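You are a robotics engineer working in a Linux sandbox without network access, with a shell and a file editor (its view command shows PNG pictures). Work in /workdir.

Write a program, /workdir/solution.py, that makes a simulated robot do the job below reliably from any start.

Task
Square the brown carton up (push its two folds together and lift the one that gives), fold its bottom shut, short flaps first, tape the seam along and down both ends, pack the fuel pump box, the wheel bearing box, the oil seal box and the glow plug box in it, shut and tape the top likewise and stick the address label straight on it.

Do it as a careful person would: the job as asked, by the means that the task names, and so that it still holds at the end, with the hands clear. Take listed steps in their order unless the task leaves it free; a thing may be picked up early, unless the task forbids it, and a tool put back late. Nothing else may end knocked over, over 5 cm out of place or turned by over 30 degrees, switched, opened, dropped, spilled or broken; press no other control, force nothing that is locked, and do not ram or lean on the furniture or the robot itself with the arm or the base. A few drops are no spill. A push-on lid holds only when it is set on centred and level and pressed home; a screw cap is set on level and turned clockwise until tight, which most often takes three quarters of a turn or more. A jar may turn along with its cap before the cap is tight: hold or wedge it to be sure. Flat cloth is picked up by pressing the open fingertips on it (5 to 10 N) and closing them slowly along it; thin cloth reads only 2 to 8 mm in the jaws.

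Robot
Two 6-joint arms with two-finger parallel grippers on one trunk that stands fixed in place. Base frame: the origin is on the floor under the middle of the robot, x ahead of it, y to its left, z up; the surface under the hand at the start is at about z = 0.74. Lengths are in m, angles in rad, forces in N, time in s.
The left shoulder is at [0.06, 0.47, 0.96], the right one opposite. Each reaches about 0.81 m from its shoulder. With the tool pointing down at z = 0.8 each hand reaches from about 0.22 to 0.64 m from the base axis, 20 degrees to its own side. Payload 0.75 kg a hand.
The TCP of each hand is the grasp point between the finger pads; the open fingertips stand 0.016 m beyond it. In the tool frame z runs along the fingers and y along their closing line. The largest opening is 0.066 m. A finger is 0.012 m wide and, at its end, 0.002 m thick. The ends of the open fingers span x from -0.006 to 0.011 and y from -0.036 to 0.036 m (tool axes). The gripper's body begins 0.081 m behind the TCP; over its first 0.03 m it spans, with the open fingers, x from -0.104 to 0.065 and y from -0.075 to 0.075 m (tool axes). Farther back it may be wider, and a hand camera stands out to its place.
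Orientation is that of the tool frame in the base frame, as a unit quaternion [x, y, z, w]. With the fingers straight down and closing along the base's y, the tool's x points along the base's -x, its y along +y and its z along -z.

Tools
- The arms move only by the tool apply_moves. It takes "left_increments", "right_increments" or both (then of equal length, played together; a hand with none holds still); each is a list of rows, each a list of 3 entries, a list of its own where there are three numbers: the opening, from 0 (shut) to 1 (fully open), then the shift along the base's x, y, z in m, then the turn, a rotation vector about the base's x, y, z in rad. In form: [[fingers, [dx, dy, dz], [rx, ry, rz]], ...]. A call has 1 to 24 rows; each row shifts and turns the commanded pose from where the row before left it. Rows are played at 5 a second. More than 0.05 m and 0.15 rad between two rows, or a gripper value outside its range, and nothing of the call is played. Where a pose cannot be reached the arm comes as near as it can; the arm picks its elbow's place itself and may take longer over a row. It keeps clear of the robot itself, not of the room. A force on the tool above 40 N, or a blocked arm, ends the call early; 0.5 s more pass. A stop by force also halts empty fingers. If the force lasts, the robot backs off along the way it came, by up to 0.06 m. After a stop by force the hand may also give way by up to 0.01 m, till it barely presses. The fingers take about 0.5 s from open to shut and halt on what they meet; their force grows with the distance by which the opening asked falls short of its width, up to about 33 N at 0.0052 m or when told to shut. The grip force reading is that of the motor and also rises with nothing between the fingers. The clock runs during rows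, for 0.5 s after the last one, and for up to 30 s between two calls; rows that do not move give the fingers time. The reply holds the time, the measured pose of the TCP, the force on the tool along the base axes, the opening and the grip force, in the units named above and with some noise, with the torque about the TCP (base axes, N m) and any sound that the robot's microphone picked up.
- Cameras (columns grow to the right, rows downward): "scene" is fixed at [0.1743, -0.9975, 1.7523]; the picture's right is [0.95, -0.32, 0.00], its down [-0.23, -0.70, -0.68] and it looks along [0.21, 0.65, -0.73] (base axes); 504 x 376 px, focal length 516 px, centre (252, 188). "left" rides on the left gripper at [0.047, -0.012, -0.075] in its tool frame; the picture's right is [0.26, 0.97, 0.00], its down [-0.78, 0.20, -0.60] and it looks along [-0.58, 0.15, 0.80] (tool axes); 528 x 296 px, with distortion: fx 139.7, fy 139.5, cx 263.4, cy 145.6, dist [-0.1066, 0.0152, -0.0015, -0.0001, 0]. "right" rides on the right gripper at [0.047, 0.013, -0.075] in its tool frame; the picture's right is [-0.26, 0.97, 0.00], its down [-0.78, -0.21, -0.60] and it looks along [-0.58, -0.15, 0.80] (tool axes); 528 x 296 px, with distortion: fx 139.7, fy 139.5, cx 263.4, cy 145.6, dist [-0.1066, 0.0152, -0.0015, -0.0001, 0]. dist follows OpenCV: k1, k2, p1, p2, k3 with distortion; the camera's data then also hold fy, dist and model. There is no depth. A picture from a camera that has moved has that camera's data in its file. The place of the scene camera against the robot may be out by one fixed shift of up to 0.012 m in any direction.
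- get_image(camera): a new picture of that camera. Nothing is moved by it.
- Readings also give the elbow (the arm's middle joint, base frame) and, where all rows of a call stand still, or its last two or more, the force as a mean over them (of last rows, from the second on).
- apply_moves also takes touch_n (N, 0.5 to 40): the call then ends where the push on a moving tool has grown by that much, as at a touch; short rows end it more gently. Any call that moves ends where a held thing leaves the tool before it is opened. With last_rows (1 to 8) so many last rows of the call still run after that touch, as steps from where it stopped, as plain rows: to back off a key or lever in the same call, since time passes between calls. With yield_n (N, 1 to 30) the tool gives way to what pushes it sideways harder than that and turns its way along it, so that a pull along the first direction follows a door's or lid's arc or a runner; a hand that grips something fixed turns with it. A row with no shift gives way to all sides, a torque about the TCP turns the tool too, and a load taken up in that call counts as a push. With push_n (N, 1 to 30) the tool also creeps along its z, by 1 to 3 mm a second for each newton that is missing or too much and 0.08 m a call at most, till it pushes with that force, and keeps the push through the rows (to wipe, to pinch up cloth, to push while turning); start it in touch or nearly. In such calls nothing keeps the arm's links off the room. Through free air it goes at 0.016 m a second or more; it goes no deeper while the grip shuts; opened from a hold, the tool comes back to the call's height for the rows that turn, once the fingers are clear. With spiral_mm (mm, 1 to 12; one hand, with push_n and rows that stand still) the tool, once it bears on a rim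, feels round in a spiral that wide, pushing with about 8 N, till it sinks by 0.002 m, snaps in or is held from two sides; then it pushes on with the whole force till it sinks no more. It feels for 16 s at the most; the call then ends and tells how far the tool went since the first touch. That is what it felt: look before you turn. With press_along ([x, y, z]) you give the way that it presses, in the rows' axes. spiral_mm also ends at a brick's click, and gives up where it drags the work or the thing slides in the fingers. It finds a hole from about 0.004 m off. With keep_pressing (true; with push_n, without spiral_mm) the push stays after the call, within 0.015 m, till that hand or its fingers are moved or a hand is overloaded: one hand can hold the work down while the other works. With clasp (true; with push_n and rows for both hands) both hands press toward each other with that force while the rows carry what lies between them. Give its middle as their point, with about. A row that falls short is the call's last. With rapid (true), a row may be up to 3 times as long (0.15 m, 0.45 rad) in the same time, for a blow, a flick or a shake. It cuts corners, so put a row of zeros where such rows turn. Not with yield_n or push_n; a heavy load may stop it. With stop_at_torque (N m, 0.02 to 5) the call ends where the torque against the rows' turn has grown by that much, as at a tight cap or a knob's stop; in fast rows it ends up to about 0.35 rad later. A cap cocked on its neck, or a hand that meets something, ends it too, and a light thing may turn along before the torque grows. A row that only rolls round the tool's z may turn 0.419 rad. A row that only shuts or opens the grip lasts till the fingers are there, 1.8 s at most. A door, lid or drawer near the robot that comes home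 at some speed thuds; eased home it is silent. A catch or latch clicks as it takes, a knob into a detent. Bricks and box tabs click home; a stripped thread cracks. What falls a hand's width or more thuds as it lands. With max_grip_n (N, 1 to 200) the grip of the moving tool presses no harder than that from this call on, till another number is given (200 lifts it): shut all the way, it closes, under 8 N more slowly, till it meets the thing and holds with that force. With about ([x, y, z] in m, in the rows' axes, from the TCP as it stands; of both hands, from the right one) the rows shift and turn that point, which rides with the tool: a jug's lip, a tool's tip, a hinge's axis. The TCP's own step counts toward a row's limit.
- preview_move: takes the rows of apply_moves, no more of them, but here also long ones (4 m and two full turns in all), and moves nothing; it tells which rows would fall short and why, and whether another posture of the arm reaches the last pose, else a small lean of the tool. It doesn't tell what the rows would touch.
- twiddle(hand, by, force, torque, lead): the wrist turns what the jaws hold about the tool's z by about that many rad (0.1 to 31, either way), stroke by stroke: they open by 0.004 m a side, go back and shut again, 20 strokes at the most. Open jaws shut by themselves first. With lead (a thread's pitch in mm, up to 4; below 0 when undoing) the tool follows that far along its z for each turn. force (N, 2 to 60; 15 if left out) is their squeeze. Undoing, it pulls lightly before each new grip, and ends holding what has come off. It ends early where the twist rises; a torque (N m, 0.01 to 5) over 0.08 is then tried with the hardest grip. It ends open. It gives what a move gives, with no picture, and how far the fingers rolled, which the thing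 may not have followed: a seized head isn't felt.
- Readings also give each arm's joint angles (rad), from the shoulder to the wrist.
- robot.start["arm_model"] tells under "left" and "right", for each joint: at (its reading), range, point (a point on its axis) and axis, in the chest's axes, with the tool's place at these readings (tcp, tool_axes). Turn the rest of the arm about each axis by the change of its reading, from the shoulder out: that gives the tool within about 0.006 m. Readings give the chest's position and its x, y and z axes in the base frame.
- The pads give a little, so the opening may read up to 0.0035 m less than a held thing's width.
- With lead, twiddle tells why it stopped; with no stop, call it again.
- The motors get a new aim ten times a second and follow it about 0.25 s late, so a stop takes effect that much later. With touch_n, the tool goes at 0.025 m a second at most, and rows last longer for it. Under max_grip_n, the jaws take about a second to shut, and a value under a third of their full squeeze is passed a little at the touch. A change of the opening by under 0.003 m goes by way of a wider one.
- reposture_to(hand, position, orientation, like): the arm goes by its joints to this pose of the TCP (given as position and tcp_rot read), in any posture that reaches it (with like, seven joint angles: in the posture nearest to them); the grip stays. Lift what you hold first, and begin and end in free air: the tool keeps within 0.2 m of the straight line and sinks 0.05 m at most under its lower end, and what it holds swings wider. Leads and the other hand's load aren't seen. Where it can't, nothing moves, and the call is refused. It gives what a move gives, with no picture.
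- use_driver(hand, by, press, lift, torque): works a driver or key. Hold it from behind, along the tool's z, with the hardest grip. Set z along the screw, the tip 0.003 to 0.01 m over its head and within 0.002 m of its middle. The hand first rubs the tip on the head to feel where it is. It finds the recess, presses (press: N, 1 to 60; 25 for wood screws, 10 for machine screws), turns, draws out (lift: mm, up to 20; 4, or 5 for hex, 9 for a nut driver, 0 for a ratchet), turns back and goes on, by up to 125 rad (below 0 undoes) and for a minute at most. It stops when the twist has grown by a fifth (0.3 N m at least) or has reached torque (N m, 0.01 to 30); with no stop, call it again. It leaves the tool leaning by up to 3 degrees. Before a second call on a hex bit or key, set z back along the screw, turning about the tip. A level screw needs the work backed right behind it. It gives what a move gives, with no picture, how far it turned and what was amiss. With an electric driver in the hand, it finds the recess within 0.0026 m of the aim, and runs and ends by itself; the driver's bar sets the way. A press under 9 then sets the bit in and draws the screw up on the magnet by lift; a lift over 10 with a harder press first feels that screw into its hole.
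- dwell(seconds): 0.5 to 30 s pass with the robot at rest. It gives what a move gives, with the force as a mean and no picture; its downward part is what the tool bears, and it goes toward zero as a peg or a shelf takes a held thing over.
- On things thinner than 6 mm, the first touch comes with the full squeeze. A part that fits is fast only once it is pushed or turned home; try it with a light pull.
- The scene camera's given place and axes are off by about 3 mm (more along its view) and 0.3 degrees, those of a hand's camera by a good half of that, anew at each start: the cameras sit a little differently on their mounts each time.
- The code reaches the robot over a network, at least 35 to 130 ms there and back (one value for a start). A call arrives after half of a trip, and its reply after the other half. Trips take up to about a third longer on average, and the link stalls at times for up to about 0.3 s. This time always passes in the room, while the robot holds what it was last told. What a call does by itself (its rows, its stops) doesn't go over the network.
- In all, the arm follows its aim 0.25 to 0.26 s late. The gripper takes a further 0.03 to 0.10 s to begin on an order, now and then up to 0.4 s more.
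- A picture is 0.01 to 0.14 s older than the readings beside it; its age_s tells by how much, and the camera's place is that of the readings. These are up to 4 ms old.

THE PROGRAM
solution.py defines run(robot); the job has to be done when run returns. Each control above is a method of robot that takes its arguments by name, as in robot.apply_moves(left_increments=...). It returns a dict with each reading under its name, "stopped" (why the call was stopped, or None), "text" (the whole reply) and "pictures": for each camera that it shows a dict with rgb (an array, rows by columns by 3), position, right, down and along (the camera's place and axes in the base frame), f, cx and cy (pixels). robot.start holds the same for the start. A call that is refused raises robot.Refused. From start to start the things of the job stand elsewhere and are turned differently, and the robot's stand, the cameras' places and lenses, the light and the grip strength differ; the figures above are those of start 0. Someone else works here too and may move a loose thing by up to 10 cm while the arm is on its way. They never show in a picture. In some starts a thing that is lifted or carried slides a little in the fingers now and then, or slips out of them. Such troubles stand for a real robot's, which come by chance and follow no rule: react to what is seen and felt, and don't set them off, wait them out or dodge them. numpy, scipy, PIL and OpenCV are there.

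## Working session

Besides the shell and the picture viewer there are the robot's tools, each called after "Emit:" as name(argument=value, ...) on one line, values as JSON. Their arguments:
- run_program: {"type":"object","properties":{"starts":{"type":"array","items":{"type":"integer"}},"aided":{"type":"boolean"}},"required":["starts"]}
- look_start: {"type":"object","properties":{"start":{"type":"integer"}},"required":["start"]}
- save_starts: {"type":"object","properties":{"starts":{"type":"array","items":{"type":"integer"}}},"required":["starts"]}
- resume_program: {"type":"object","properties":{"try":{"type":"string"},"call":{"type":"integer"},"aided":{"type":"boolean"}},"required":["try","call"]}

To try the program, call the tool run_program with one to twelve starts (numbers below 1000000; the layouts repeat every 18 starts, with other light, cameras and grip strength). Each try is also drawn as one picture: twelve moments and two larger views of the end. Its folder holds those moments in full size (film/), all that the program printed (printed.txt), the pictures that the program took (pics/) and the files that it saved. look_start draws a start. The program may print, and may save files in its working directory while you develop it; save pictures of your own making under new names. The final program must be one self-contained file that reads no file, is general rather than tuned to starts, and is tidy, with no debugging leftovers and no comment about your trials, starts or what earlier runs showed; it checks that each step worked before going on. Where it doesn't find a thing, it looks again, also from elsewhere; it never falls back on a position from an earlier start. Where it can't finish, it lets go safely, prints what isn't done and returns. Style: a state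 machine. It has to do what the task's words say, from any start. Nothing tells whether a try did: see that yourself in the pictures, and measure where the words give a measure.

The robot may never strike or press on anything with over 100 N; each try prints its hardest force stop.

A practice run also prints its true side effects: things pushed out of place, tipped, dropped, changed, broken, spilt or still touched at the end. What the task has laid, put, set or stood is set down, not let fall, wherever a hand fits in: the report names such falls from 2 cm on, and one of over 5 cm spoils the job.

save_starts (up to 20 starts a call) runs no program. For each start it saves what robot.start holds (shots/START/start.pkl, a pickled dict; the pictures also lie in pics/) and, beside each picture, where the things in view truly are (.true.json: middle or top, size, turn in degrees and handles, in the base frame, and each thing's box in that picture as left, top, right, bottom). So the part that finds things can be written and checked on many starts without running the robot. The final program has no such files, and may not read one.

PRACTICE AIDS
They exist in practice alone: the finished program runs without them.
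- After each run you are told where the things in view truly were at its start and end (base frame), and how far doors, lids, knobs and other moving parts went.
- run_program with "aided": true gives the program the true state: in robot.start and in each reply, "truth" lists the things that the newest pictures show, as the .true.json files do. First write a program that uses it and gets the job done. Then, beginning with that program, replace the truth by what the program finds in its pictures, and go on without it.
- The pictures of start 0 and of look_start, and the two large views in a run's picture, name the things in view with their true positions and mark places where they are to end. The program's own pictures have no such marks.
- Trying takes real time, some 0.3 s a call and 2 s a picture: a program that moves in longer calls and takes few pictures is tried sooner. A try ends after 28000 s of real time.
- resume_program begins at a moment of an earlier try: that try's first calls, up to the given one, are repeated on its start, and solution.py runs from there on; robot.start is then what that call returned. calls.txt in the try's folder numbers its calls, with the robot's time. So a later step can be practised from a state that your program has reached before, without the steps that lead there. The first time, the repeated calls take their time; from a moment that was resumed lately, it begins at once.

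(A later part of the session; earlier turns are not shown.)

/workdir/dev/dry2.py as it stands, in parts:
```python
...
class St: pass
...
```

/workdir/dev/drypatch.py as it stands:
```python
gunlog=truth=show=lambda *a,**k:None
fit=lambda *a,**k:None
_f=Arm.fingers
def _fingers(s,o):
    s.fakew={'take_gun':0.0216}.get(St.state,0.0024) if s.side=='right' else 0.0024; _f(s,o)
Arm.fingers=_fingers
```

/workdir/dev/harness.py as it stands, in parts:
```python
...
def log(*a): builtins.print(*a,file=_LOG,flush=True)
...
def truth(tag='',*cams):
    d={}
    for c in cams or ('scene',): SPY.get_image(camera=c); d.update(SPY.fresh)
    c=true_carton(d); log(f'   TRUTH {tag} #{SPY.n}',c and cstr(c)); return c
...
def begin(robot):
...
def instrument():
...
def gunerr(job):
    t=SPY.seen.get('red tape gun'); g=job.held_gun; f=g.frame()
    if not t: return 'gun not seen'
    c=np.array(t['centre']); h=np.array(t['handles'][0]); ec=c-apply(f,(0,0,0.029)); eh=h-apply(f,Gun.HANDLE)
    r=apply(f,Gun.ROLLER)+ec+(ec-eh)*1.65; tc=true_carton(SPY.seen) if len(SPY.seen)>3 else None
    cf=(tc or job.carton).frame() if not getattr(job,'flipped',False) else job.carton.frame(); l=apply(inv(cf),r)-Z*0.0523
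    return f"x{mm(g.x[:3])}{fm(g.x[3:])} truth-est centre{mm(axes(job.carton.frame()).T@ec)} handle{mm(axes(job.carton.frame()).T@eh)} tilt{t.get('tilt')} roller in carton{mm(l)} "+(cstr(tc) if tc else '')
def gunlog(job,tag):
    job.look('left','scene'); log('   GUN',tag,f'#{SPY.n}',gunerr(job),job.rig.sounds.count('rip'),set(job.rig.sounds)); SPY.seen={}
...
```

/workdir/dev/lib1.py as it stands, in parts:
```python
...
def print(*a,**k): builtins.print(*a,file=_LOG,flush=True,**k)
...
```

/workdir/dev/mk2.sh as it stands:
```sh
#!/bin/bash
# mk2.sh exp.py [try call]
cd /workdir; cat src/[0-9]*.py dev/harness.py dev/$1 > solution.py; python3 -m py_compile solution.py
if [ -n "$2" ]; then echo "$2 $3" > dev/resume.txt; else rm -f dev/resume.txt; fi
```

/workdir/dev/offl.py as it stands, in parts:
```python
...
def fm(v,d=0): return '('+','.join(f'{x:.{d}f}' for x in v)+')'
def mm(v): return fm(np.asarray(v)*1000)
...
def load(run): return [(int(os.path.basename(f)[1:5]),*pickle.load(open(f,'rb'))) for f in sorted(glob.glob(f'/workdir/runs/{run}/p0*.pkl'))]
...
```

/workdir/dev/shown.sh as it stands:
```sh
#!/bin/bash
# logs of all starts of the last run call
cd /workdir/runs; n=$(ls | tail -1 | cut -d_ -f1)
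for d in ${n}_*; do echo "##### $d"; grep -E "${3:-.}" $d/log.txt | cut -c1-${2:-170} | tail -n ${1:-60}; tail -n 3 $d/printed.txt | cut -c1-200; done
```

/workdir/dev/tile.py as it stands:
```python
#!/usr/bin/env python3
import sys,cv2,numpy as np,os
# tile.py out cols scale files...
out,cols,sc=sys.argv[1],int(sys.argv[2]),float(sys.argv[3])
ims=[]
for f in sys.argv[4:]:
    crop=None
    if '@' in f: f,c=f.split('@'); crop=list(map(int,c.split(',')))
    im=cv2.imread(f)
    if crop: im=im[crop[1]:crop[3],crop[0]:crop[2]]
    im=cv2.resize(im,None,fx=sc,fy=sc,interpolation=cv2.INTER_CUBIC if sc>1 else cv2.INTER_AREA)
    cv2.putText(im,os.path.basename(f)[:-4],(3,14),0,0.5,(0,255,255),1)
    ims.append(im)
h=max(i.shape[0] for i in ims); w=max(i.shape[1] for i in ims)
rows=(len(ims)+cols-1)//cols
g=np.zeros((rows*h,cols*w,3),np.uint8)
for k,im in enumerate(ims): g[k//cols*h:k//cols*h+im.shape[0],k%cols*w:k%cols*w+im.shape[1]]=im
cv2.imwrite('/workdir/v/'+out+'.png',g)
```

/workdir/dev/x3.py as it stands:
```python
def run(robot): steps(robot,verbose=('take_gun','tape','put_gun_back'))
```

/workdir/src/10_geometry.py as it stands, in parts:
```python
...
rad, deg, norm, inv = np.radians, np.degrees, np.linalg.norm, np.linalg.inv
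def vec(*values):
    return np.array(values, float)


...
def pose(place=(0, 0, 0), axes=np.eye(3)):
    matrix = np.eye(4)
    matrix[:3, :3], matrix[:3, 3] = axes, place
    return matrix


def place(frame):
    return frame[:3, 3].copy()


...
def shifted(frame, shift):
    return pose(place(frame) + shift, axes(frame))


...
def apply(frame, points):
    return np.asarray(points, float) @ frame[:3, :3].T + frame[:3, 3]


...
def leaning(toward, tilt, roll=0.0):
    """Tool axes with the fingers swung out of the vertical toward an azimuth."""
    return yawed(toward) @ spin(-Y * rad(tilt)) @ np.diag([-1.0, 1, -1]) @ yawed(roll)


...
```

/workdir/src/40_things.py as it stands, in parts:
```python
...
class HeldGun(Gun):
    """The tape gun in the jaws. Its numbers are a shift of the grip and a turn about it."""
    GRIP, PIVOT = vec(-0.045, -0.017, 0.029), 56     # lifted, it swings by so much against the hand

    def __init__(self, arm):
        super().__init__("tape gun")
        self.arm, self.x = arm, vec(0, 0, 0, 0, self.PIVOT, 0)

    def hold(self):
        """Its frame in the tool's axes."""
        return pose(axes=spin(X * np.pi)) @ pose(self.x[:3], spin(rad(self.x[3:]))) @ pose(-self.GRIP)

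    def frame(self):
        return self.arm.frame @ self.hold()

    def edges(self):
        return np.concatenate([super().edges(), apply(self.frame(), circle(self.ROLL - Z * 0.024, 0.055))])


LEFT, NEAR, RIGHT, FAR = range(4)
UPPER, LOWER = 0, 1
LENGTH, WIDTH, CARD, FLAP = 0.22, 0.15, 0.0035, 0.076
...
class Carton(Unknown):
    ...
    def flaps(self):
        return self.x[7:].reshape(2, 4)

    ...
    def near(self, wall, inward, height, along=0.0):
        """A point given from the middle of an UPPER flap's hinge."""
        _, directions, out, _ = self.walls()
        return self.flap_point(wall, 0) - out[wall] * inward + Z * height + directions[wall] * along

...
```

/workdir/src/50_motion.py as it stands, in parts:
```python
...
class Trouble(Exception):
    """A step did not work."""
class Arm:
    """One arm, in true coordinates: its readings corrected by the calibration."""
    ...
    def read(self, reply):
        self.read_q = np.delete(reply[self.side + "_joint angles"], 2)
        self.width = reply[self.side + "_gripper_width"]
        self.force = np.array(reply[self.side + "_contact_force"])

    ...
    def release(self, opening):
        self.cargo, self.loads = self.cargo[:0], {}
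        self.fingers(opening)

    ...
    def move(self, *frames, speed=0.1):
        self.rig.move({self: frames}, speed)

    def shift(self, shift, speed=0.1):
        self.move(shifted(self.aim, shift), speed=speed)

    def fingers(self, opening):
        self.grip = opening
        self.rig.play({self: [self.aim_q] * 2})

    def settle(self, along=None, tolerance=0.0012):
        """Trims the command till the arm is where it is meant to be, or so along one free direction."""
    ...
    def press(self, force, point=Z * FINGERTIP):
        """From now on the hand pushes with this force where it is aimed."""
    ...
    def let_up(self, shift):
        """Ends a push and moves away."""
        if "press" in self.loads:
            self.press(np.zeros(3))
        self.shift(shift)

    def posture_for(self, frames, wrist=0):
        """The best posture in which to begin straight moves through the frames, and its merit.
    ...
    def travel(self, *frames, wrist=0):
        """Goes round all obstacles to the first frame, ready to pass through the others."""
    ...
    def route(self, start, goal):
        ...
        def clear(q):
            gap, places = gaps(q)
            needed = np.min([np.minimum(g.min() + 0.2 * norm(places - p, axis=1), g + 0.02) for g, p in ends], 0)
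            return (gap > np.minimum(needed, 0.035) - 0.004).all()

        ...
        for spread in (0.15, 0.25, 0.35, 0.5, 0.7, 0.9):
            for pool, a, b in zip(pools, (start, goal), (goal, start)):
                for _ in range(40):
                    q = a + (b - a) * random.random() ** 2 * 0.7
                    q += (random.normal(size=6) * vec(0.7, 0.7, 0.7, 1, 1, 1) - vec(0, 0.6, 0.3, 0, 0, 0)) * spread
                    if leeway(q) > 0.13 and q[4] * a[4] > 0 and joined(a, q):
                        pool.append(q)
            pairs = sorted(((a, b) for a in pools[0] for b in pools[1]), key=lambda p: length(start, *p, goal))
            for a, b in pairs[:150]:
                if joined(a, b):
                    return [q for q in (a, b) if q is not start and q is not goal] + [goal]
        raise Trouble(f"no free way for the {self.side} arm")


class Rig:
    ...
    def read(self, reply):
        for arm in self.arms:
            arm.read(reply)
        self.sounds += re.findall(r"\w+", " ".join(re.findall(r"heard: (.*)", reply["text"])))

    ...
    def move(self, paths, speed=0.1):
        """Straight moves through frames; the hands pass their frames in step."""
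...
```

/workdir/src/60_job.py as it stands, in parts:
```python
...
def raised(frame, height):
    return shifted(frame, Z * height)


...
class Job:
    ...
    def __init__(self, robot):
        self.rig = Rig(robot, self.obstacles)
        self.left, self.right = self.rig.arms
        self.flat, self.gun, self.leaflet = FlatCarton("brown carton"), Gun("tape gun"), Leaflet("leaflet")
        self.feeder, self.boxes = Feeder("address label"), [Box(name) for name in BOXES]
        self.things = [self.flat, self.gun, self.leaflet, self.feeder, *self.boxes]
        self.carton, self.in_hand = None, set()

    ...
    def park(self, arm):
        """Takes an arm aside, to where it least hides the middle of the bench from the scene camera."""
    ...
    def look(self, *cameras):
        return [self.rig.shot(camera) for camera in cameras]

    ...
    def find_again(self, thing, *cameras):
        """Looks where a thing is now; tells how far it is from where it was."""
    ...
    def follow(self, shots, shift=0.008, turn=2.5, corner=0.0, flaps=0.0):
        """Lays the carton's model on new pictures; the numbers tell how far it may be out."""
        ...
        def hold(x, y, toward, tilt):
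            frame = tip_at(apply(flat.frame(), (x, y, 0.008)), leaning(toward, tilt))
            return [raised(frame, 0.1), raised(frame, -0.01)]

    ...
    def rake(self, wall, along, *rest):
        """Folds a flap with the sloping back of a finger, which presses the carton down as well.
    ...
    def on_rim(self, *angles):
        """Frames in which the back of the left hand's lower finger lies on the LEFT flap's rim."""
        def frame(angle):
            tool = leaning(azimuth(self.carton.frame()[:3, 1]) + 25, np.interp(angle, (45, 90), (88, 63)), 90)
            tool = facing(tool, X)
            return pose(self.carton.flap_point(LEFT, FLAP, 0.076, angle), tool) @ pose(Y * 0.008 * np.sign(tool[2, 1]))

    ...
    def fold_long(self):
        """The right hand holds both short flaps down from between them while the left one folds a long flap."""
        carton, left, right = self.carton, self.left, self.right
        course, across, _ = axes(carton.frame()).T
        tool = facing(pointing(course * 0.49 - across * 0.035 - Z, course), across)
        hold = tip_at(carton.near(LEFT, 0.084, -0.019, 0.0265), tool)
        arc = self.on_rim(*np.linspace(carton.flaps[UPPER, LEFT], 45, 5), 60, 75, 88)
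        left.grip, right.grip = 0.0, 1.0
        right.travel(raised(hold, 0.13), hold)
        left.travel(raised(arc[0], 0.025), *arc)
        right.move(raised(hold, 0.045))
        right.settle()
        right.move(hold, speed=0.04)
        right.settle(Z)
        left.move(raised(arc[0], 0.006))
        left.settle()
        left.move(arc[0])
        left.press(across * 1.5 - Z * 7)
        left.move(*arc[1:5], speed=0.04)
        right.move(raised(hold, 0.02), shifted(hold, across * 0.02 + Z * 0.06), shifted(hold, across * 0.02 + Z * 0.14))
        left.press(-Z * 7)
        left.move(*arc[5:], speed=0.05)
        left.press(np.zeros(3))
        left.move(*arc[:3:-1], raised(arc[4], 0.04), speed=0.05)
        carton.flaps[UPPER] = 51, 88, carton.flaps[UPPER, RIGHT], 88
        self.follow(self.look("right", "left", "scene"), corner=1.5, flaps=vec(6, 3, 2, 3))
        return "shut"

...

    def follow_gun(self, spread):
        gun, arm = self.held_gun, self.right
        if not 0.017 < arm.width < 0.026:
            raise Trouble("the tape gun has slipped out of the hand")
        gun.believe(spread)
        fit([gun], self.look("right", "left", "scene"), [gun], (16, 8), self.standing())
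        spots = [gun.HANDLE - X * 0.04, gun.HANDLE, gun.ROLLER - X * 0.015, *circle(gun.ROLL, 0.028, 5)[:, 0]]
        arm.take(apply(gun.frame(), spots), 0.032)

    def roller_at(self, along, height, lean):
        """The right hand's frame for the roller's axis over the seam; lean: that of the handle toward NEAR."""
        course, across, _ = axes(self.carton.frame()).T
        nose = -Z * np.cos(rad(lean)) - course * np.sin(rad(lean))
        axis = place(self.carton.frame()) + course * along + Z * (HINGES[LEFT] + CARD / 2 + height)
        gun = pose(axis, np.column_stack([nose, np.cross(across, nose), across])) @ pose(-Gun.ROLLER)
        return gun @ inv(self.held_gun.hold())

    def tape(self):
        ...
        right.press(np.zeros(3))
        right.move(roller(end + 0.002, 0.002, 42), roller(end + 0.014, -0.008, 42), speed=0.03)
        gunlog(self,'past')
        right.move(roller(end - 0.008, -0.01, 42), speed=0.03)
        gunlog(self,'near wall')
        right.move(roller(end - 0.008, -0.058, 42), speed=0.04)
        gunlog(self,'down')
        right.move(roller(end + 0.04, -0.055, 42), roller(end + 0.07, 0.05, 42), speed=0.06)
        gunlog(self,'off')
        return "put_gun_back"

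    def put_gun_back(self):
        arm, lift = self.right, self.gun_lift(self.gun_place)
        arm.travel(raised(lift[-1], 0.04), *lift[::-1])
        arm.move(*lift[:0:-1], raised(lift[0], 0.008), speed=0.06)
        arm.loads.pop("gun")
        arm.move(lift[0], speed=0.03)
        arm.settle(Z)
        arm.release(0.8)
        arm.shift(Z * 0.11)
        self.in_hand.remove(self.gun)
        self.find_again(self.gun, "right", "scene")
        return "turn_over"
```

```bash
cd /workdir; python3 - <<'E'
s=open('src/40_things.py').read()
s=s.replace("GRIP, PIVOT = vec(-0.045, -0.017, 0.029), 56     # lifted, it swings by so much against the hand","GRIP, SLANT = vec(-0.048, -0.017, 0.029), 42")
s=s.replace("vec(0, 0, 0, 0, self.PIVOT, 0)","vec(0, 0, 0, 0, self.SLANT + 5, 0)")
open('src/40_things.py','w').write(s)
s=open('src/60_job.py').read()
i=s.index("        left.press(np.zeros(3))\n        left.move(*arc[:3:-1]"); j=s.index("    def follow_gun(")
s=s[:i]+'''        left.press(-Z * 12)
        carton.flaps[UPPER] = 90, 90, carton.flaps[UPPER, RIGHT], 90
        self.follow(self.look("right", "left", "scene"), corner=1.5, flaps=vec(2, 0, 2, 0))
        return "shut"

    def shut(self):
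        """The right hand folds the other long flap; then a finger of the left one lies across the seam."""
        carton, left, right = self.carton, self.left, self.right
        way, arc = self.rake(RIGHT, 0.04, (0.051, 0.014, 20), (0.053, 0.002, 8)), self.on_rim(45, 60, 75, 90)
        right.move(way[0])
        right.press(-Z * 4)
        right.move(*way[1:-2], speed=0.05)
        truth('raked','left')
        left.press(np.zeros(3))
        left.move(*arc[2::-1], speed=0.05)
        truth('freed','left')
        right.move(*way[-2:], speed=0.05)
        right.press(-Z * 9)
        truth('down','left')
        left.move(arc[1], speed=0.05)
        left.press(-Z * 5)
        left.move(*arc[2:], speed=0.05)
        left.press(-Z * 14)
        right.let_up(Z * 0.12)
        carton.flaps[UPPER] = 90
        self.follow(self.look("right", "left", "scene"), corner=1.5, flaps=2)
        return "take_gun"

    # -------- taping

    def take_gun(self):
        gun, arm = self.gun, self.right

        def plan():
            point = apply(gun.frame(), HeldGun.GRIP)
            grips = [pose(point, leaning(gun.x[2] + turn, HeldGun.SLANT, 180)) for turn in (0, 4, -4, 8, -8)]
            return next((grip for grip in grips if arm.posture_for([raised(grip, 0.1), grip], 1)[1] > 1), grips[0])

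        arm.grip = 0.75
        for _ in range(3):
            arm.travel(raised(plan(), 0.1), plan(), wrist=1)
            if self.find_again(gun, "right", "scene") < 0.01:
                break
        self.gun_place = plan()
        arm.move(raised(self.gun_place, 0.035))
        arm.settle()
        arm.move(self.gun_place, speed=0.05)
        arm.settle()
        arm.fingers(0.0)
        if not 0.017 < arm.width < 0.026:
            raise Trouble("the right hand missed the tape gun's handle")
        self.in_hand.add(gun)
        self.held_gun = HeldGun(arm)
        arm.loads["gun"] = (-Z * 4.1, apply(self.held_gun.hold(), (0.02, 0, 0.029)))
        arm.shift(Z * 0.12, speed=0.06)
        self.follow_gun(vec(0.004, 0.001, 0.004, 3, 8, 3))
        return "tape"

'''+s[j:]
i=s.index("        arm, lift = self.right, self.gun_lift"); j=s.index("        arm.settle(Z)\n        arm.release(0.8)")
s=s[:i]+'''        arm, grip = self.right, self.gun_place
        arm.travel(raised(grip, 0.1), grip)
        arm.move(raised(grip, 0.008), speed=0.05)
        arm.loads.pop("gun")
        arm.move(grip, speed=0.03)
'''+s[j:]
s=s.replace("arm.release(0.8)\n        arm.shift(Z * 0.11)","arm.release(0.75)\n        arm.shift(Z * 0.1)")
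open('src/60_job.py','w').write(s)
E
python3 dev/dry2.py 0 1 2 3 4 9 12 15 2>&1 | cut -c1-200
```

```text
0 edge 0.297:  at (413,-208) flat (451,-298)
   take_gun: lee 1.00 0.47 arms 124 stand 85 tape -2 rep 0 rows 33
   tape: lee 0.34 0.54 arms 0 stand 76 leaf 101 rep 0 rows 131
   !! put_gun_back: no free way for the right arm line 1520
1 edge 0.249:  at (388,-202) flat (455,-202)
   take_gun: lee 1.00 0.37 arms 119 stand 85 tape -2 rep 0 rows 34
   tape: lee 0.42 0.41 arms 0 stand 53 leaf 71 rep 0 rows 132
   !! put_gun_back: no free way for the right arm line 1520
2 edge 0.306:  at (422,-202) flat (466,-266)
   take_gun: lee 1.00 0.41 arms 123 stand 85 tape -2 rep 0 rows 33
   tape: lee 0.32 0.48 arms 0 stand 85 leaf 74 rep 0 rows 133
   !! put_gun_back: no free way for the right arm line 1520
3 edge 0.297:  at (413,-202) flat (461,-216)
   take_gun: lee 1.00 0.32 arms 115 stand 85 tape -2 rep 0 rows 36
   tape: lee 0.35 0.35 arms 0 stand 76 leaf 40 rep 0 rows 133
4 edge 0.294:  at (413,-222) flat (475,-252)
   take_gun: lee 1.00 0.45 arms 122 stand 85 tape -2 rep 0 rows 33
   tape: lee 0.28 0.50 arms 0 stand 76 leaf 109 rep 0 rows 131
   !! put_gun_back: no free way for the right arm line 1520
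9 edge 0.198:  at (372,-202) flat (447,-224)
   take_gun: lee 1.00 0.52 arms 128 stand 50 tape -2 rep 0 rows 33
   tape: lee 0.45 0.66 arms 0 stand 40 leaf 46 rep 0 rows 129
   !! put_gun_back: no free way for the right arm line 1520
12 edge 0.198: 
   lift: lee 1.00 0.42 arms 185 stand 2 oil  6 rep 0 rows 29 at (338,-192) flat (432,-209)
   take_gun: lee 1.00 0.32 arms 117 stand 57 tape -2 rep 0 rows 37
   tape: lee 0.49 0.29 arms 0 stand 15 leaf 37 rep 0 rows 130
   !! put_gun_back: no free way for the right arm line 1520
15 edge 0.249:  at (388,-202) flat (450,-179)
   take_gun: lee 1.00 0.30 arms 116 stand 85 tape -2 rep 0 rows 36
   tape: lee 0.42 0.33 arms 0 stand 53 leaf 34 rep 0 rows 132
   !! put_gun_back: no free way for the right arm line 1520
```

```bash
cd /workdir; cat >> dev/drypatch.py <<'E'
if os.environ.get('Q'):
    _t=Arm.travel
    def _travel(s,*f,**k):
        g=s.posture_for(f,k.get('wrist',0))
        if St.state in os.environ['Q'].split(','): print('  travel',St.state,s.side,fm(s.aim_q,2),'->',g[0] is not None and fm(g[0],2),f'{g[1]:.2f}',mm(place(f[0])))
        return _t(s,*f,**k)
    Arm.travel=_travel
E
grep -n "^def fm\|^def mm" dev/offl.py; Q=take_gun,tape,put_gun_back python3 dev/dry2.py 1 3 4 2>&1 | cut -c1-200
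```

```text
3:def fm(v,d=0): return '('+','.join(f'{x:.{d}f}' for x in v)+')'
4:def mm(v): return fm(np.asarray(v)*1000)
  travel take_gun right (0.58,0.32,1.16,-0.07,1.79,1.08) -> (-0.44,0.13,2.32,1.47,0.37,1.23) 1.25 (455,-574,869)
  travel tape right (-0.44,0.07,2.30,1.29,0.39,1.43) -> (0.06,0.41,1.18,0.72,1.27,-1.06) 1.24 (582,-313,1062)
  travel put_gun_back right (1.78,-0.05,1.69,-1.00,1.35,0.59) -> (-0.44,0.13,2.32,1.47,0.37,1.23) 1.23 (455,-574,869)
1 edge 0.249:  at (388,-202) flat (455,-202)
   take_gun: lee 1.00 0.37 arms 119 stand 85 tape -2 rep 0 rows 34
   tape: lee 0.42 0.41 arms 0 stand 53 leaf 71 rep 0 rows 132
   !! put_gun_back: no free way for the right arm line 1520
  travel take_gun right (0.55,0.41,1.02,-0.07,1.83,1.05) -> (-0.22,0.17,2.27,1.46,0.32,1.31) 1.24 (486,-502,869)
  travel tape right (-0.22,0.11,2.25,1.26,0.34,1.52) -> (0.06,0.51,1.01,0.71,1.32,-1.02) 1.24 (607,-313,1062)
  travel put_gun_back right (1.71,-0.06,1.70,-0.99,1.29,0.55) -> (-0.22,0.17,2.27,1.46,0.32,1.31) 1.23 (486,-502,869)
3 edge 0.297:  at (413,-202) flat (461,-216)
   take_gun: lee 1.00 0.32 arms 115 stand 85 tape -2 rep 0 rows 36
   tape: lee 0.35 0.35 arms 0 stand 76 leaf 40 rep 0 rows 133
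  travel take_gun right (0.51,0.37,1.09,-0.07,1.81,1.01) -> (-0.52,0.22,2.18,1.29,0.47,1.32) 1.25 (475,-607,869)
  travel tape right (-0.52,0.17,2.16,1.17,0.49,1.45) -> (0.02,0.51,1.02,0.72,1.34,-1.05) 1.24 (607,-333,1062)
  travel put_gun_back right (1.72,-0.13,1.78,-1.00,1.29,0.56) -> (-0.52,0.22,2.18,1.29,0.47,1.32) 1.23 (475,-607,869)
4 edge 0.294:  at (413,-222) flat (475,-252)
   take_gun: lee 1.00 0.45 arms 122 stand 85 tape -2 rep 0 rows 33
   tape: lee 0.28 0.50 arms 0 stand 76 leaf 109 rep 0 rows 131
   !! put_gun_back: no free way for the right arm line 1520
```

```bash
cd /workdir; python3 - <<'E'
s=open('src/50_motion.py').read()
s=s.replace("            for a, b in pairs[:150]:\n","            for a, b in pairs[:100] + pairs[100::len(pairs) // 150 + 1]:\n")
open('src/50_motion.py','w').write(s)
s=open('src/60_job.py').read()
s=s.replace('''        gunlog(self,'off')
''','''        gunlog(self,'off')
        left.let_up(Z * 0.03 - carton.frame()[:3, 1] * 0.03)
        self.park(left)
''')
s=s.replace('''            grips = [pose(point, leaning(gun.x[2] + turn, HeldGun.SLANT, 180)) for turn in (0, 4, -4, 8, -8)]
            return next((grip for grip in grips if arm.posture_for([raised(grip, 0.1), grip], 1)[1] > 1), grips[0])
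''','''            grips = [pose(point, leaning(gun.x[2] + turn, slant, 180)) for turn in (0, 5, -5) for slant in (42, 36, 30)]
            return next((grip for grip in grips if arm.posture_for([raised(grip, 0.12), grip], 1)[1] > 1.1), grips[0])
''')
s=s.replace("self.held_gun = HeldGun(arm)","self.held_gun = HeldGun(arm, deg(np.arccos(-self.gun_place[2, 2])))")
s=s.replace("self.follow_gun(vec(0.004, 0.001, 0.004, 3, 8, 3))","self.follow_gun(vec(0.004, 0.001, 0.004, 3, 12, 3))")
open('src/60_job.py','w').write(s)
s=open('src/40_things.py').read()
s=s.replace("GRIP, SLANT = vec(-0.048, -0.017, 0.029), 42","GRIP = vec(-0.048, -0.017, 0.029)").replace("def __init__(self, arm):\n        super().__init__(\"tape gun\")","def __init__(self, arm, slant):\n        super().__init__(\"tape gun\")").replace("self.SLANT + 5","slant + 5")
open('src/40_things.py','w').write(s)
E
python3 -c "
import pickle
w=pickle.load(open('dev/world.pkl','rb'))
for k in sorted(w): print(k,w[k].get('tape gun'),w[k].get('leaflet'))
"; Q=take_gun python3 dev/dry2.py 1 3 4 12 2>&1 | cut -c1-200;  echo "def run(robot): steps(robot,verbose=('shut','take_gun','tape','put_gun_back'))" > dev/x3.py; dev/mk2.sh x3.py 062_start4 139
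```

```text
0 [ 0.51807375 -0.59593022 11.0100682 ] [ 8.55983680e-01 -2.48969920e-01  2.71166349e+02]
1 None [ 8.07456456e-01 -2.17631610e-01  2.69493568e+02]
2 [ 0.54988149 -0.5829833   9.63783497] [ 8.23245281e-01 -2.36447745e-01  2.76908418e+02]
3 [ 0.52803536 -0.47303454 15.19794876] None
4 [ 0.51946924 -0.58168658 10.59971634] [ 8.62482261e-01 -2.33271239e-01  2.71495484e+02]
5 [ 0.47 -0.63  5.  ] [  0.79935333  -0.29074855 271.02717328]
6 [  0.55021862  -0.52709668 345.58732564] [ 8.38306802e-01 -2.57399032e-01  2.70727025e+02]
7 [  0.50299345  -0.48280511 352.38855148] [ 7.95336320e-01 -1.62652555e-01  2.76050278e+02]
8 [ 0.56456811 -0.46858976  5.        ] None
9 [ 0.43631002 -0.58715964 15.41563221] None
10 [  0.50531988  -0.5646258  344.08258536] [  0.80071965  -0.36942698 273.02222894]
11 [ 0.46041449 -0.53732087  5.        ] [ 8.00157604e-01 -1.96791098e-01  2.70862480e+02]
12 [ 0.45296005 -0.52776804  5.        ] [ 6.83771279e-01 -2.04477281e-01  2.54096667e+02]
13 [ 0.50879345 -0.54559162  5.        ] [ 8.47108466e-01 -2.04801461e-01  2.71032093e+02]
14 [ 0.46362813 -0.49077024  6.5894432 ] [  0.72  -0.17 -80.  ]
15 [ 0.50222592 -0.52164891  7.11871498] [  0.72  -0.2  -85.  ]
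16 [ 0.50916665 -0.49897495 12.19793074] [ 8.51609871e-01 -1.59877426e-01  2.69212800e+02]
17 [  0.57439071  -0.51369532 348.62263492] [ 8.23438528e-01 -2.06162443e-01  2.72112644e+02]
  travel take_gun right (0.58,0.32,1.16,-0.07,1.79,1.08) -> (-0.44,0.13,2.32,1.47,0.37,1.23) 1.25 (455,-574,869)
1 edge 0.249:  at (388,-202) flat (455,-202)
   take_gun: lee 1.00 0.37 arms 119 stand 85 tape -2 rep 0 rows 34
   tape: lee 0.22 0.41 arms 0 stand 53 leaf 71 rep 1 rows 152
  travel take_gun right (0.55,0.41,1.02,-0.07,1.83,1.05) -> (-0.22,0.17,2.27,1.46,0.32,1.31) 1.24 (486,-502,869)
3 edge 0.297:  at (413,-202) flat (461,-216)
   take_gun: lee 1.00 0.32 arms 115 stand 85 tape -2 rep 0 rows 36
   tape: lee 0.14 0.35 arms 0 stand 76 leaf 40 rep 1 rows 152
  travel take_gun right (0.51,0.37,1.09,-0.07,1.81,1.01) -> (-0.52,0.22,2.18,1.29,0.47,1.32) 1.25 (475,-607,869)
4 edge 0.294:  at (413,-222) flat (475,-252)
   take_gun: lee 1.00 0.45 arms 122 stand 85 tape -2 rep 0 rows 33
   tape: lee 0.14 0.50 arms 0 stand 76 leaf 109 rep 1 rows 150
  travel take_gun right (0.66,0.19,1.35,-0.05,1.73,1.17) -> (-0.40,-0.01,2.53,1.71,0.32,1.05) 1.24 (407,-549,869)
12 edge 0.198: 
   lift: lee 1.00 0.42 arms 185 stand 2 oil  6 rep 0 rows 29 at (338,-192) flat (432,-209)
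   take_gun: lee 1.00 0.32 arms 117 stand 57 tape -2 rep 0 rows 37
   tape: lee 0.23 0.29 arms 0 stand 15 leaf 37 rep 1 rows 147
```

Emit:
resume_program(try="062_start4", call=139, aided=true)

```text
start 4: the program ran to its end; ended at 327 s after 95 calls; force stops 0; side effects: sp carton back bottom is still touched; sp gun is still touched; sp carton is still touched; sp carton front bottom is still touched; picture: runs/068_start4/film.png
truly, at the start (base frame, m): brown carton middle [0.475, -0.177, 0.742], turned -90.0 degrees; fuel pump box middle [0.499, 0.108, 0.76], turned -65.0 degrees; brown carton inside top [0.43, -0.177, 0.818], turned -90.0 degrees; wheel bearing box middle [0.361, -0.005, 0.752], turned 19.0 degrees; oil seal box middle [0.504, -0.023, 0.756], turned 6.0 degrees; glow plug box middle [0.37, 0.138, 0.754], turned -94.0 degrees; address label middle [0.61, 0.083, 0.815], turned -90.0 degrees; brown carton left bottom flap middle [0.39, -0.142, 0.748], turned to 0.0 degrees (shut 90.0, open 0.0); brown carton front bottom flap middle [0.386, -0.177, 0.742], turned to 0.0 degrees (shut 90.0, open 0.0); brown carton back bottom flap middle [0.386, -0.327, 0.751], turned to 0.0 degrees (shut 90.0, open 0.0); brown carton left wall middle [0.475, -0.142, 0.748], turned to 2.0 degrees (shut 90.0, open 0.0); brown carton back wall middle [0.475, -0.327, 0.751], turned to 178.0 degrees (shut 90.0, open 0.0); brown carton left top flap middle [0.56, -0.142, 0.748], turned to 0.0 degrees (shut 90.0, open 0.0); brown carton front top flap middle [0.564, -0.177, 0.742], turned to 0.0 degrees (shut 90.0, open 0.0); brown carton back top flap middle [0.564, -0.327, 0.751], turned to 0.0 degrees (shut 90.0, open 0.0)
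truly, at the end (base frame, m): brown carton middle [0.451, -0.146, 0.866], turned 154.0 degrees; fuel pump box middle [0.499, 0.108, 0.76], turned -65.0 degrees; brown carton inside top [0.417, -0.215, 0.911], turned 154.0 degrees; oil seal box middle [0.504, -0.023, 0.756], turned 6.0 degrees; glow plug box middle [0.37, 0.138, 0.754], turned -94.0 degrees; address label middle [0.61, 0.083, 0.815], turned -90.0 degrees; brown carton back bottom flap middle [0.394, -0.247, 0.917], turned to 90.3 degrees (shut 90.0, open 0.0); red tape gun middle [0.584, -0.3, 1.043], turned 149.0 degrees; brown carton front bottom flap middle [0.434, -0.181, 0.918], turned to 89.3 degrees (shut 90.0, open 0.0); brown carton back wall middle [0.377, -0.281, 0.866], turned to 92.6 degrees (shut 90.0, open 0.0); brown carton left bottom flap middle [0.481, -0.245, 0.913], turned to 90.0 degrees (shut 90.0, open 0.0); brown carton back top flap middle [0.378, -0.279, 0.778], turned to 3.2 degrees (shut 90.0, open 0.0); brown carton front top flap middle [0.451, -0.145, 0.778], turned to -2.1 degrees (shut 90.0, open 0.0); brown carton left wall middle [0.514, -0.263, 0.867], turned to 87.4 degrees (shut 90.0, open 0.0); leaflet middle [0.849, -0.252, 0.873], turned -90.0 degrees; label feeder middle [0.636, 0.083, 0.777], turned -90.0 degrees
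truly, parts that move: brown carton left bottom flap turns from 90 (shut) to 0 (open) degrees: 0 at the start, 0 to 93.4 on the way, 90 at the end; brown carton front bottom flap turns from 90 (shut) to 0 (open) degrees: 0 at the start, -1.4 to 90.3 on the way, 89.3 at the end; brown carton back bottom flap turns from 90 (shut) to 0 (open) degrees: 0 at the start, -5.5 to 90.3 on the way, 90.3 at the end; brown carton left wall turns from 90 (shut) to 0 (open) degrees: 2 at the start, 2 to 87.5 on the way, 87.4 at the end; brown carton back wall turns from 90 (shut) to 0 (open) degrees: 178 at the start, 92.5 to 178 on the way, 92.6 at the end; brown carton left top flap turns from 90 (shut) to 0 (open) degrees: 0 at the start, -0.2 to 0 on the way, -0.2 at the end; brown carton front top flap turns from 90 (shut) to 0 (open) degrees: 0 at the start, -2.1 to 2 on the way, -2.1 at the end; brown carton back top flap turns from 90 (shut) to 0 (open) degrees: 0 at the start, -2.6 to 3.2 on the way, 3.2 at the end
```

```bash
cd /workdir; dev/shown.sh 100 260
```

```text
##### 068_start4
  follow #165 o(410,-220,866) az152 w(0.00,-0.00,1.00) th87 U(90,90,-6,90) L(1,0,1,0) | q0.58 e(-2,-2,0) r(-0,-0,-0) th-0 U(-1,0,-1,0)
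=== shut at call 165 t=251 cpu=0
    travel:255 #167 r (407,-335,1039) e(0,-0,-1) r(-0,0,0) F(-2,-2,-1) w0.0 lee0.23
    move:256 #168 r (406,-335,1002) e(-1,-1,-1) r(0,0,0) F(0,-0,2) w0.0 lee0.35
    settle:257 #168 r (406,-335,1002) e(-1,-1,-1) r(0,0,0) F(0,-0,2) w0.0 lee0.35
    move:310 #169 r (407,-334,992) e(-1,-3,1) r(0,0,0) F(0,-1,8) w0.0 lee0.37
    press:311 #170 r (407,-334,991) e(-2,-4,1) r(-0,0,0) F(-3,-3,12) w0.0 lee0.37
    move:312 #171 r (440,-272,960) e(-1,-2,-0) r(-0,1,-0) F(-6,-4,5) w0.0 lee0.29
   TRUTH raked #172 o(410,-220,866) az152 w(-0.00,-0.00,1.00) th87 U(90,90,57,90) L(1,0,1,0)
    press:314 #173 l (332,-188,923) e(-4,-0,-4) r(0,1,-0) F(-1,3,1) w0.0 lee0.33
    move:315 #174 l (353,-165,982) e(-1,4,3) r(-0,0,0) F(3,-4,-1) w0.0 lee0.40
   TRUTH freed #175 o(411,-220,866) az152 w(-0.00,0.00,1.00) th87 U(53,89,57,89) L(1,0,0,-0)
    move:317 #176 r (444,-268,939) e(1,-3,4) r(-0,-0,-0) F(0,0,8) w0.0 lee0.78
    press:318 #177 r (444,-268,937) e(1,-3,2) r(0,-0,-0) F(-0,-2,8) w0.0 lee0.79
   TRUTH down #178 o(418,-207,866) az153 w(-0.00,0.00,1.00) th88 U(53,90,87,89) L(1,0,-2,-0)
    move:320 #179 l (350,-178,971) e(1,3,8) r(-1,-0,-0) F(-2,4,2) w0.0 lee0.38
    press:321 #180 l (350,-179,964) e(2,2,1) r(0,-0,0) F(1,1,5) w0.0 lee0.37
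    move:322 #181 l (350,-187,929) e(6,5,4) r(-0,0,0) F(-2,9,7) w0.0 lee0.31
    press:323 #182 l (350,-188,924) e(6,4,0) r(0,-0,-0) F(-2,7,17) w0.0 lee0.30
    let_up:324 #184 r (445,-269,1053) e(2,-3,-2) r(0,0,-0) F(-2,-1,-1) w0.0 lee0.41
  follow #187 o(415,-213,866) az154 w(-0.00,0.00,1.00) th87 U(89,90,90,90) L(-1,0,2,-0) | q0.47 e(-3,-2,0) r(0,0,1) th-1 U(-1,-1,-1,-1)
=== take_gun at call 187 t=278 cpu=1
    travel:341 #189 r (468,-618,871) e(1,1,2) r(0,0,-0) F(1,-2,-2) w49.8 lee0.49
  again #191 tape gun moved 1 q0.65 at(511,-593)11 err(-3,0,1)
    move:345 #192 r (466,-618,802) e(-0,1,-2) r(-0,0,0) F(1,0,1) w49.8 lee0.47
    settle:346 #196 r (465,-619,804) e(-2,-1,-0) r(-0,0,-0) F(-0,-0,-2) w49.8 lee0.47
    move:347 #197 r (468,-619,773) e(1,-1,4) r(-0,-0,0) F(-1,2,1) w49.8 lee0.50
    settle:348 #201 r (467,-617,771) e(0,1,2) r(-0,-0,0) F(0,-1,1) w49.8 lee0.49
    fingers:349 #202 r (467,-617,771) e(0,2,2) r(-0,-0,0) F(1,-1,2) w21.6 lee0.50
    shift:355 #203 r (467,-618,890) e(1,0,1) r(-0,-0,0) F(1,0,-6) w21.6 lee0.51
  follow_gun #206 x(-1,1,-3)(0,42,0) truth-est centre(-3,-1,1) handle(3,3,3) tilt1 roller in carton(-412,243,-34) o(415,-213,866) az154 w(-0.00,0.00,1.00) th87 U(89,90,90,90) L(-2,0,3,-0)
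=== tape at call 206 t=300 cpu=3
    travel:382 #208 r (611,-311,1065) e(-1,1,2) r(0,0,0) F(-5,0,-6) w21.6 lee0.67
  follow_gun #211 x(-1,-1,-3)(0,43,-0) truth-est centre(-2,-1,-1) handle(-3,1,6) tilt91 roller in carton(-157,-7,-50) o(414,-214,866) az154 w(-0.00,-0.00,1.00) th87 U(89,90,90,90) L(-2,0,3,-0)
    move:384 #212 r (599,-304,1044) e(3,-0,-5) r(-0,0,0) F(5,-0,-3) w21.6 lee0.72
    settle:385 #213 r (597,-304,1048) e(1,-0,-0) r(-0,-0,0) F(5,-0,-4) w21.6 lee0.73
   GUN before wall #215 x(-1,-1,-3)(0,43,-0) truth-est centre(-3,-1,-1) handle(-4,1,6) tilt91 roller in carton(-143,-4,-68) o(414,-214,866) az154 w(-0.00,-0.00,1.00) th87 U(89,90,90,90) L(-2,0,3,-0) 0 set()
    move:387 #216 r (567,-300,1051) e(5,-12,3) r(-1,-2,-1) F(8,-2,-3) w21.8 lee0.87
   GUN on wall #218 x(-1,-1,-3)(0,43,-0) truth-est centre(-3,-1,-0) handle(-2,0,6) tilt91 roller in carton(-125,5,-64) o(414,-214,866) az154 w(-0.00,-0.00,1.00) th87 U(89,90,90,90) L(-2,0,3,-0) 0 set()
    move:389 #219 r (564,-296,1110) e(2,-8,9) r(-1,-2,-0) F(1,-1,-4) w21.6 lee0.88
   GUN wall top #221 x(-1,-1,-3)(0,43,-0) truth-est centre(-3,-1,-0) handle(-2,-0,6) tilt91 roller in carton(-120,3,-6) o(414,-214,866) az154 w(-0.00,0.00,1.00) th87 U(89,90,90,90) L(-2,0,3,-0) 0 set()
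    move:391 #222 r (567,-291,1118) e(1,-2,0) r(-0,-0,-0) F(-5,-1,-6) w21.6 lee0.83
   GUN over edge #224 x(-1,-1,-3)(0,43,-0) truth-est centre(-4,-2,0) handle(-2,0,7) tilt91 roller in carton(-118,-3,3) o(414,-214,866) az154 w(-0.00,-0.00,1.00) th87 U(89,90,90,90) L(-2,0,3,-0) 0 set()
TROUBLE tape the right hand did not meet the seam
 #231 l (349,-190,924) e(5,2,0) r(-0,0,-0) F(2,3,15) w0.0 lee0.29
 #231 r (571,-298,1095) e(5,-8,-1) r(-1,-1,-1) F(9,-0,-3) w21.6 lee0.85
   TRUTH trouble #234 o(414,-214,867) az154 w(0.00,-0.00,1.00) th87 U(89,90,90,90) L(-2,0,3,-0)
sounds {'rip'}
```

```bash
cd /workdir; r=runs/068_start4; grep -n -i "heard\|rip" $r/calls.txt | head; ls $r/pics | grep png | tail -22 | tr '\n' ' '; python3 dev/tile.py a 3 0.52 $r/gun206_0.png $r/gun206_1.png $r/gun206_2.png $r/gun211_0.png $r/gun211_1.png $r/gun211_2.png;  python3 dev/tile.py b 4 3 $(ls $r/pics/*scene.png | tail -4 | sed 's/$/@230,130,350,270/') $(ls $r/pics/*left.png | tail -4 | sed 's/$/@230,20,350,160/')
```

```text
216_right.png 217_left.png 218_scene.png 221_right.png 222_scene.png 235_right.png 236_left.png 237_scene.png 240_right.png 241_left.png 242_scene.png 245_left.png 246_scene.png 248_left.png 249_scene.png 251_left.png 252_scene.png 254_left.png 255_scene.png 263_scene.png 264_left.png 265_right.png 
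```

View /workdir/v/a.png

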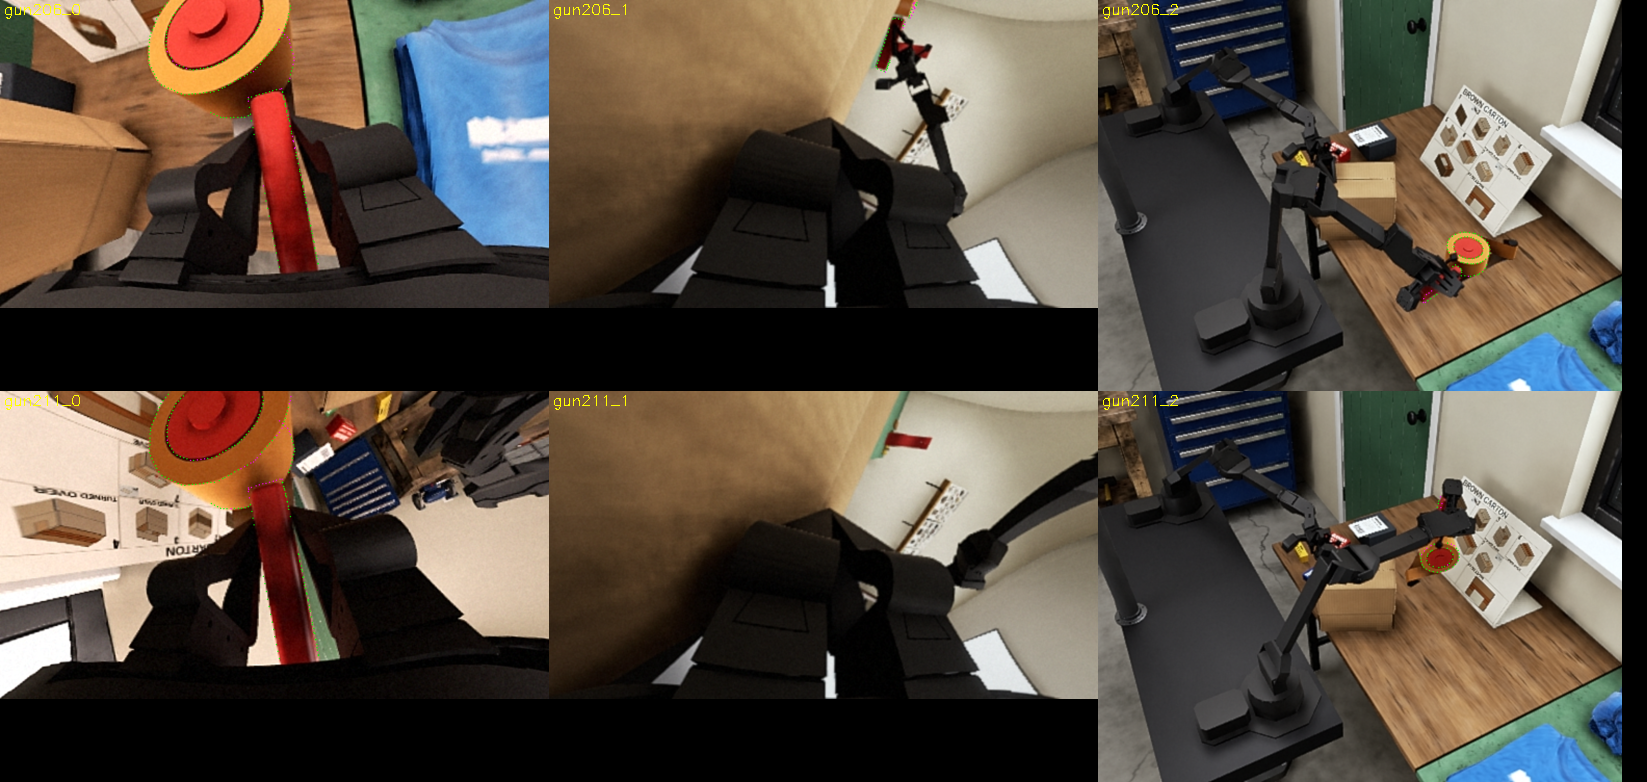

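View /workdir/v/b.png

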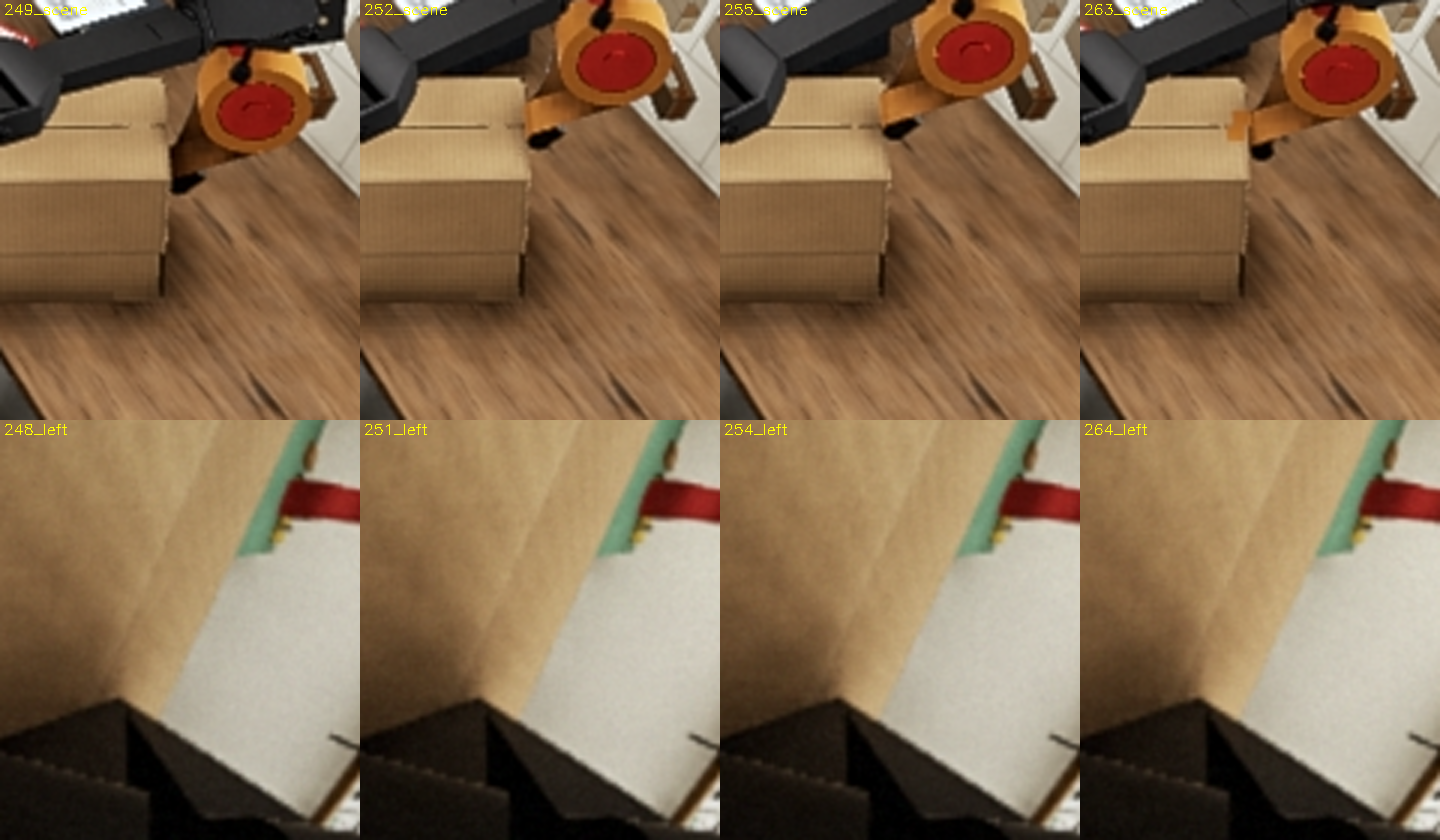

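```bash
cd /workdir; sed -i "s/eh=h-apply(f,Gun.HANDLE)/eh=h-apply(f,Gun.HANDLE-X*0.007)/; s/(ec-eh)\*1.65/(ec-eh)*1.5/" dev/harness.py; cat > dev/t1.py <<'E'
def run(robot):
    job,state=begin(robot); instrument(); SPY.verbose=True
    carton,left,right=job.carton,job.left,job.right; end=LENGTH/2+CARD
    across=carton.frame()[:3,1]
    def roller(a,h,l,y=0): return shifted(job.roller_at(a,h,l),across*y)
    def rips(tag): log('   ',tag,job.rig.sounds, 'T',fm(SPY.last['right_torque'],2)); job.rig.sounds.clear()
    right.travel(roller(-end - 0.05, -0.04, -8), roller(-end, 0.01, -8), roller(0, 0.01, 20), roller(end, 0.01, 42))
    job.follow_gun(vec(0.002, 0.001, 0.002, 2, 4, 3))
    right.move(roller(-end - 0.03, -0.07, -8)); right.settle(); rips('before')
    for pre in (0.008,0.02,0.032):
        right.move(roller(-end+pre,-0.07,-8),speed=0.04); rips(f'pre {pre}')
    gunlog(job,'pressed')
    for h in (-0.05,-0.03,-0.01):
        right.move(roller(-end+0.032,h,-8),speed=0.04); rips(f'up {h}')
    gunlog(job,'up')
    right.move(roller(-end-0.03,-0.01,-8),speed=0.04); rips('off')
    right.move(roller(-end-0.05,0.06,-8),speed=0.06); rips('away')
    right.move(roller(-end-0.03,0.10,10,0.08),speed=0.06); rips('away')
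    # look at the far wall
    try:
        job.put_gun_back()
        p=carton.near(FAR,-0.10,0.0)
        right.travel(pose(p,leaning(150,20))); job.look('right')
    except Trouble as e: log('TROUBLE',e)
E
dev/mk2.sh t1.py 068_start4 206
```

```text
(no output)
```

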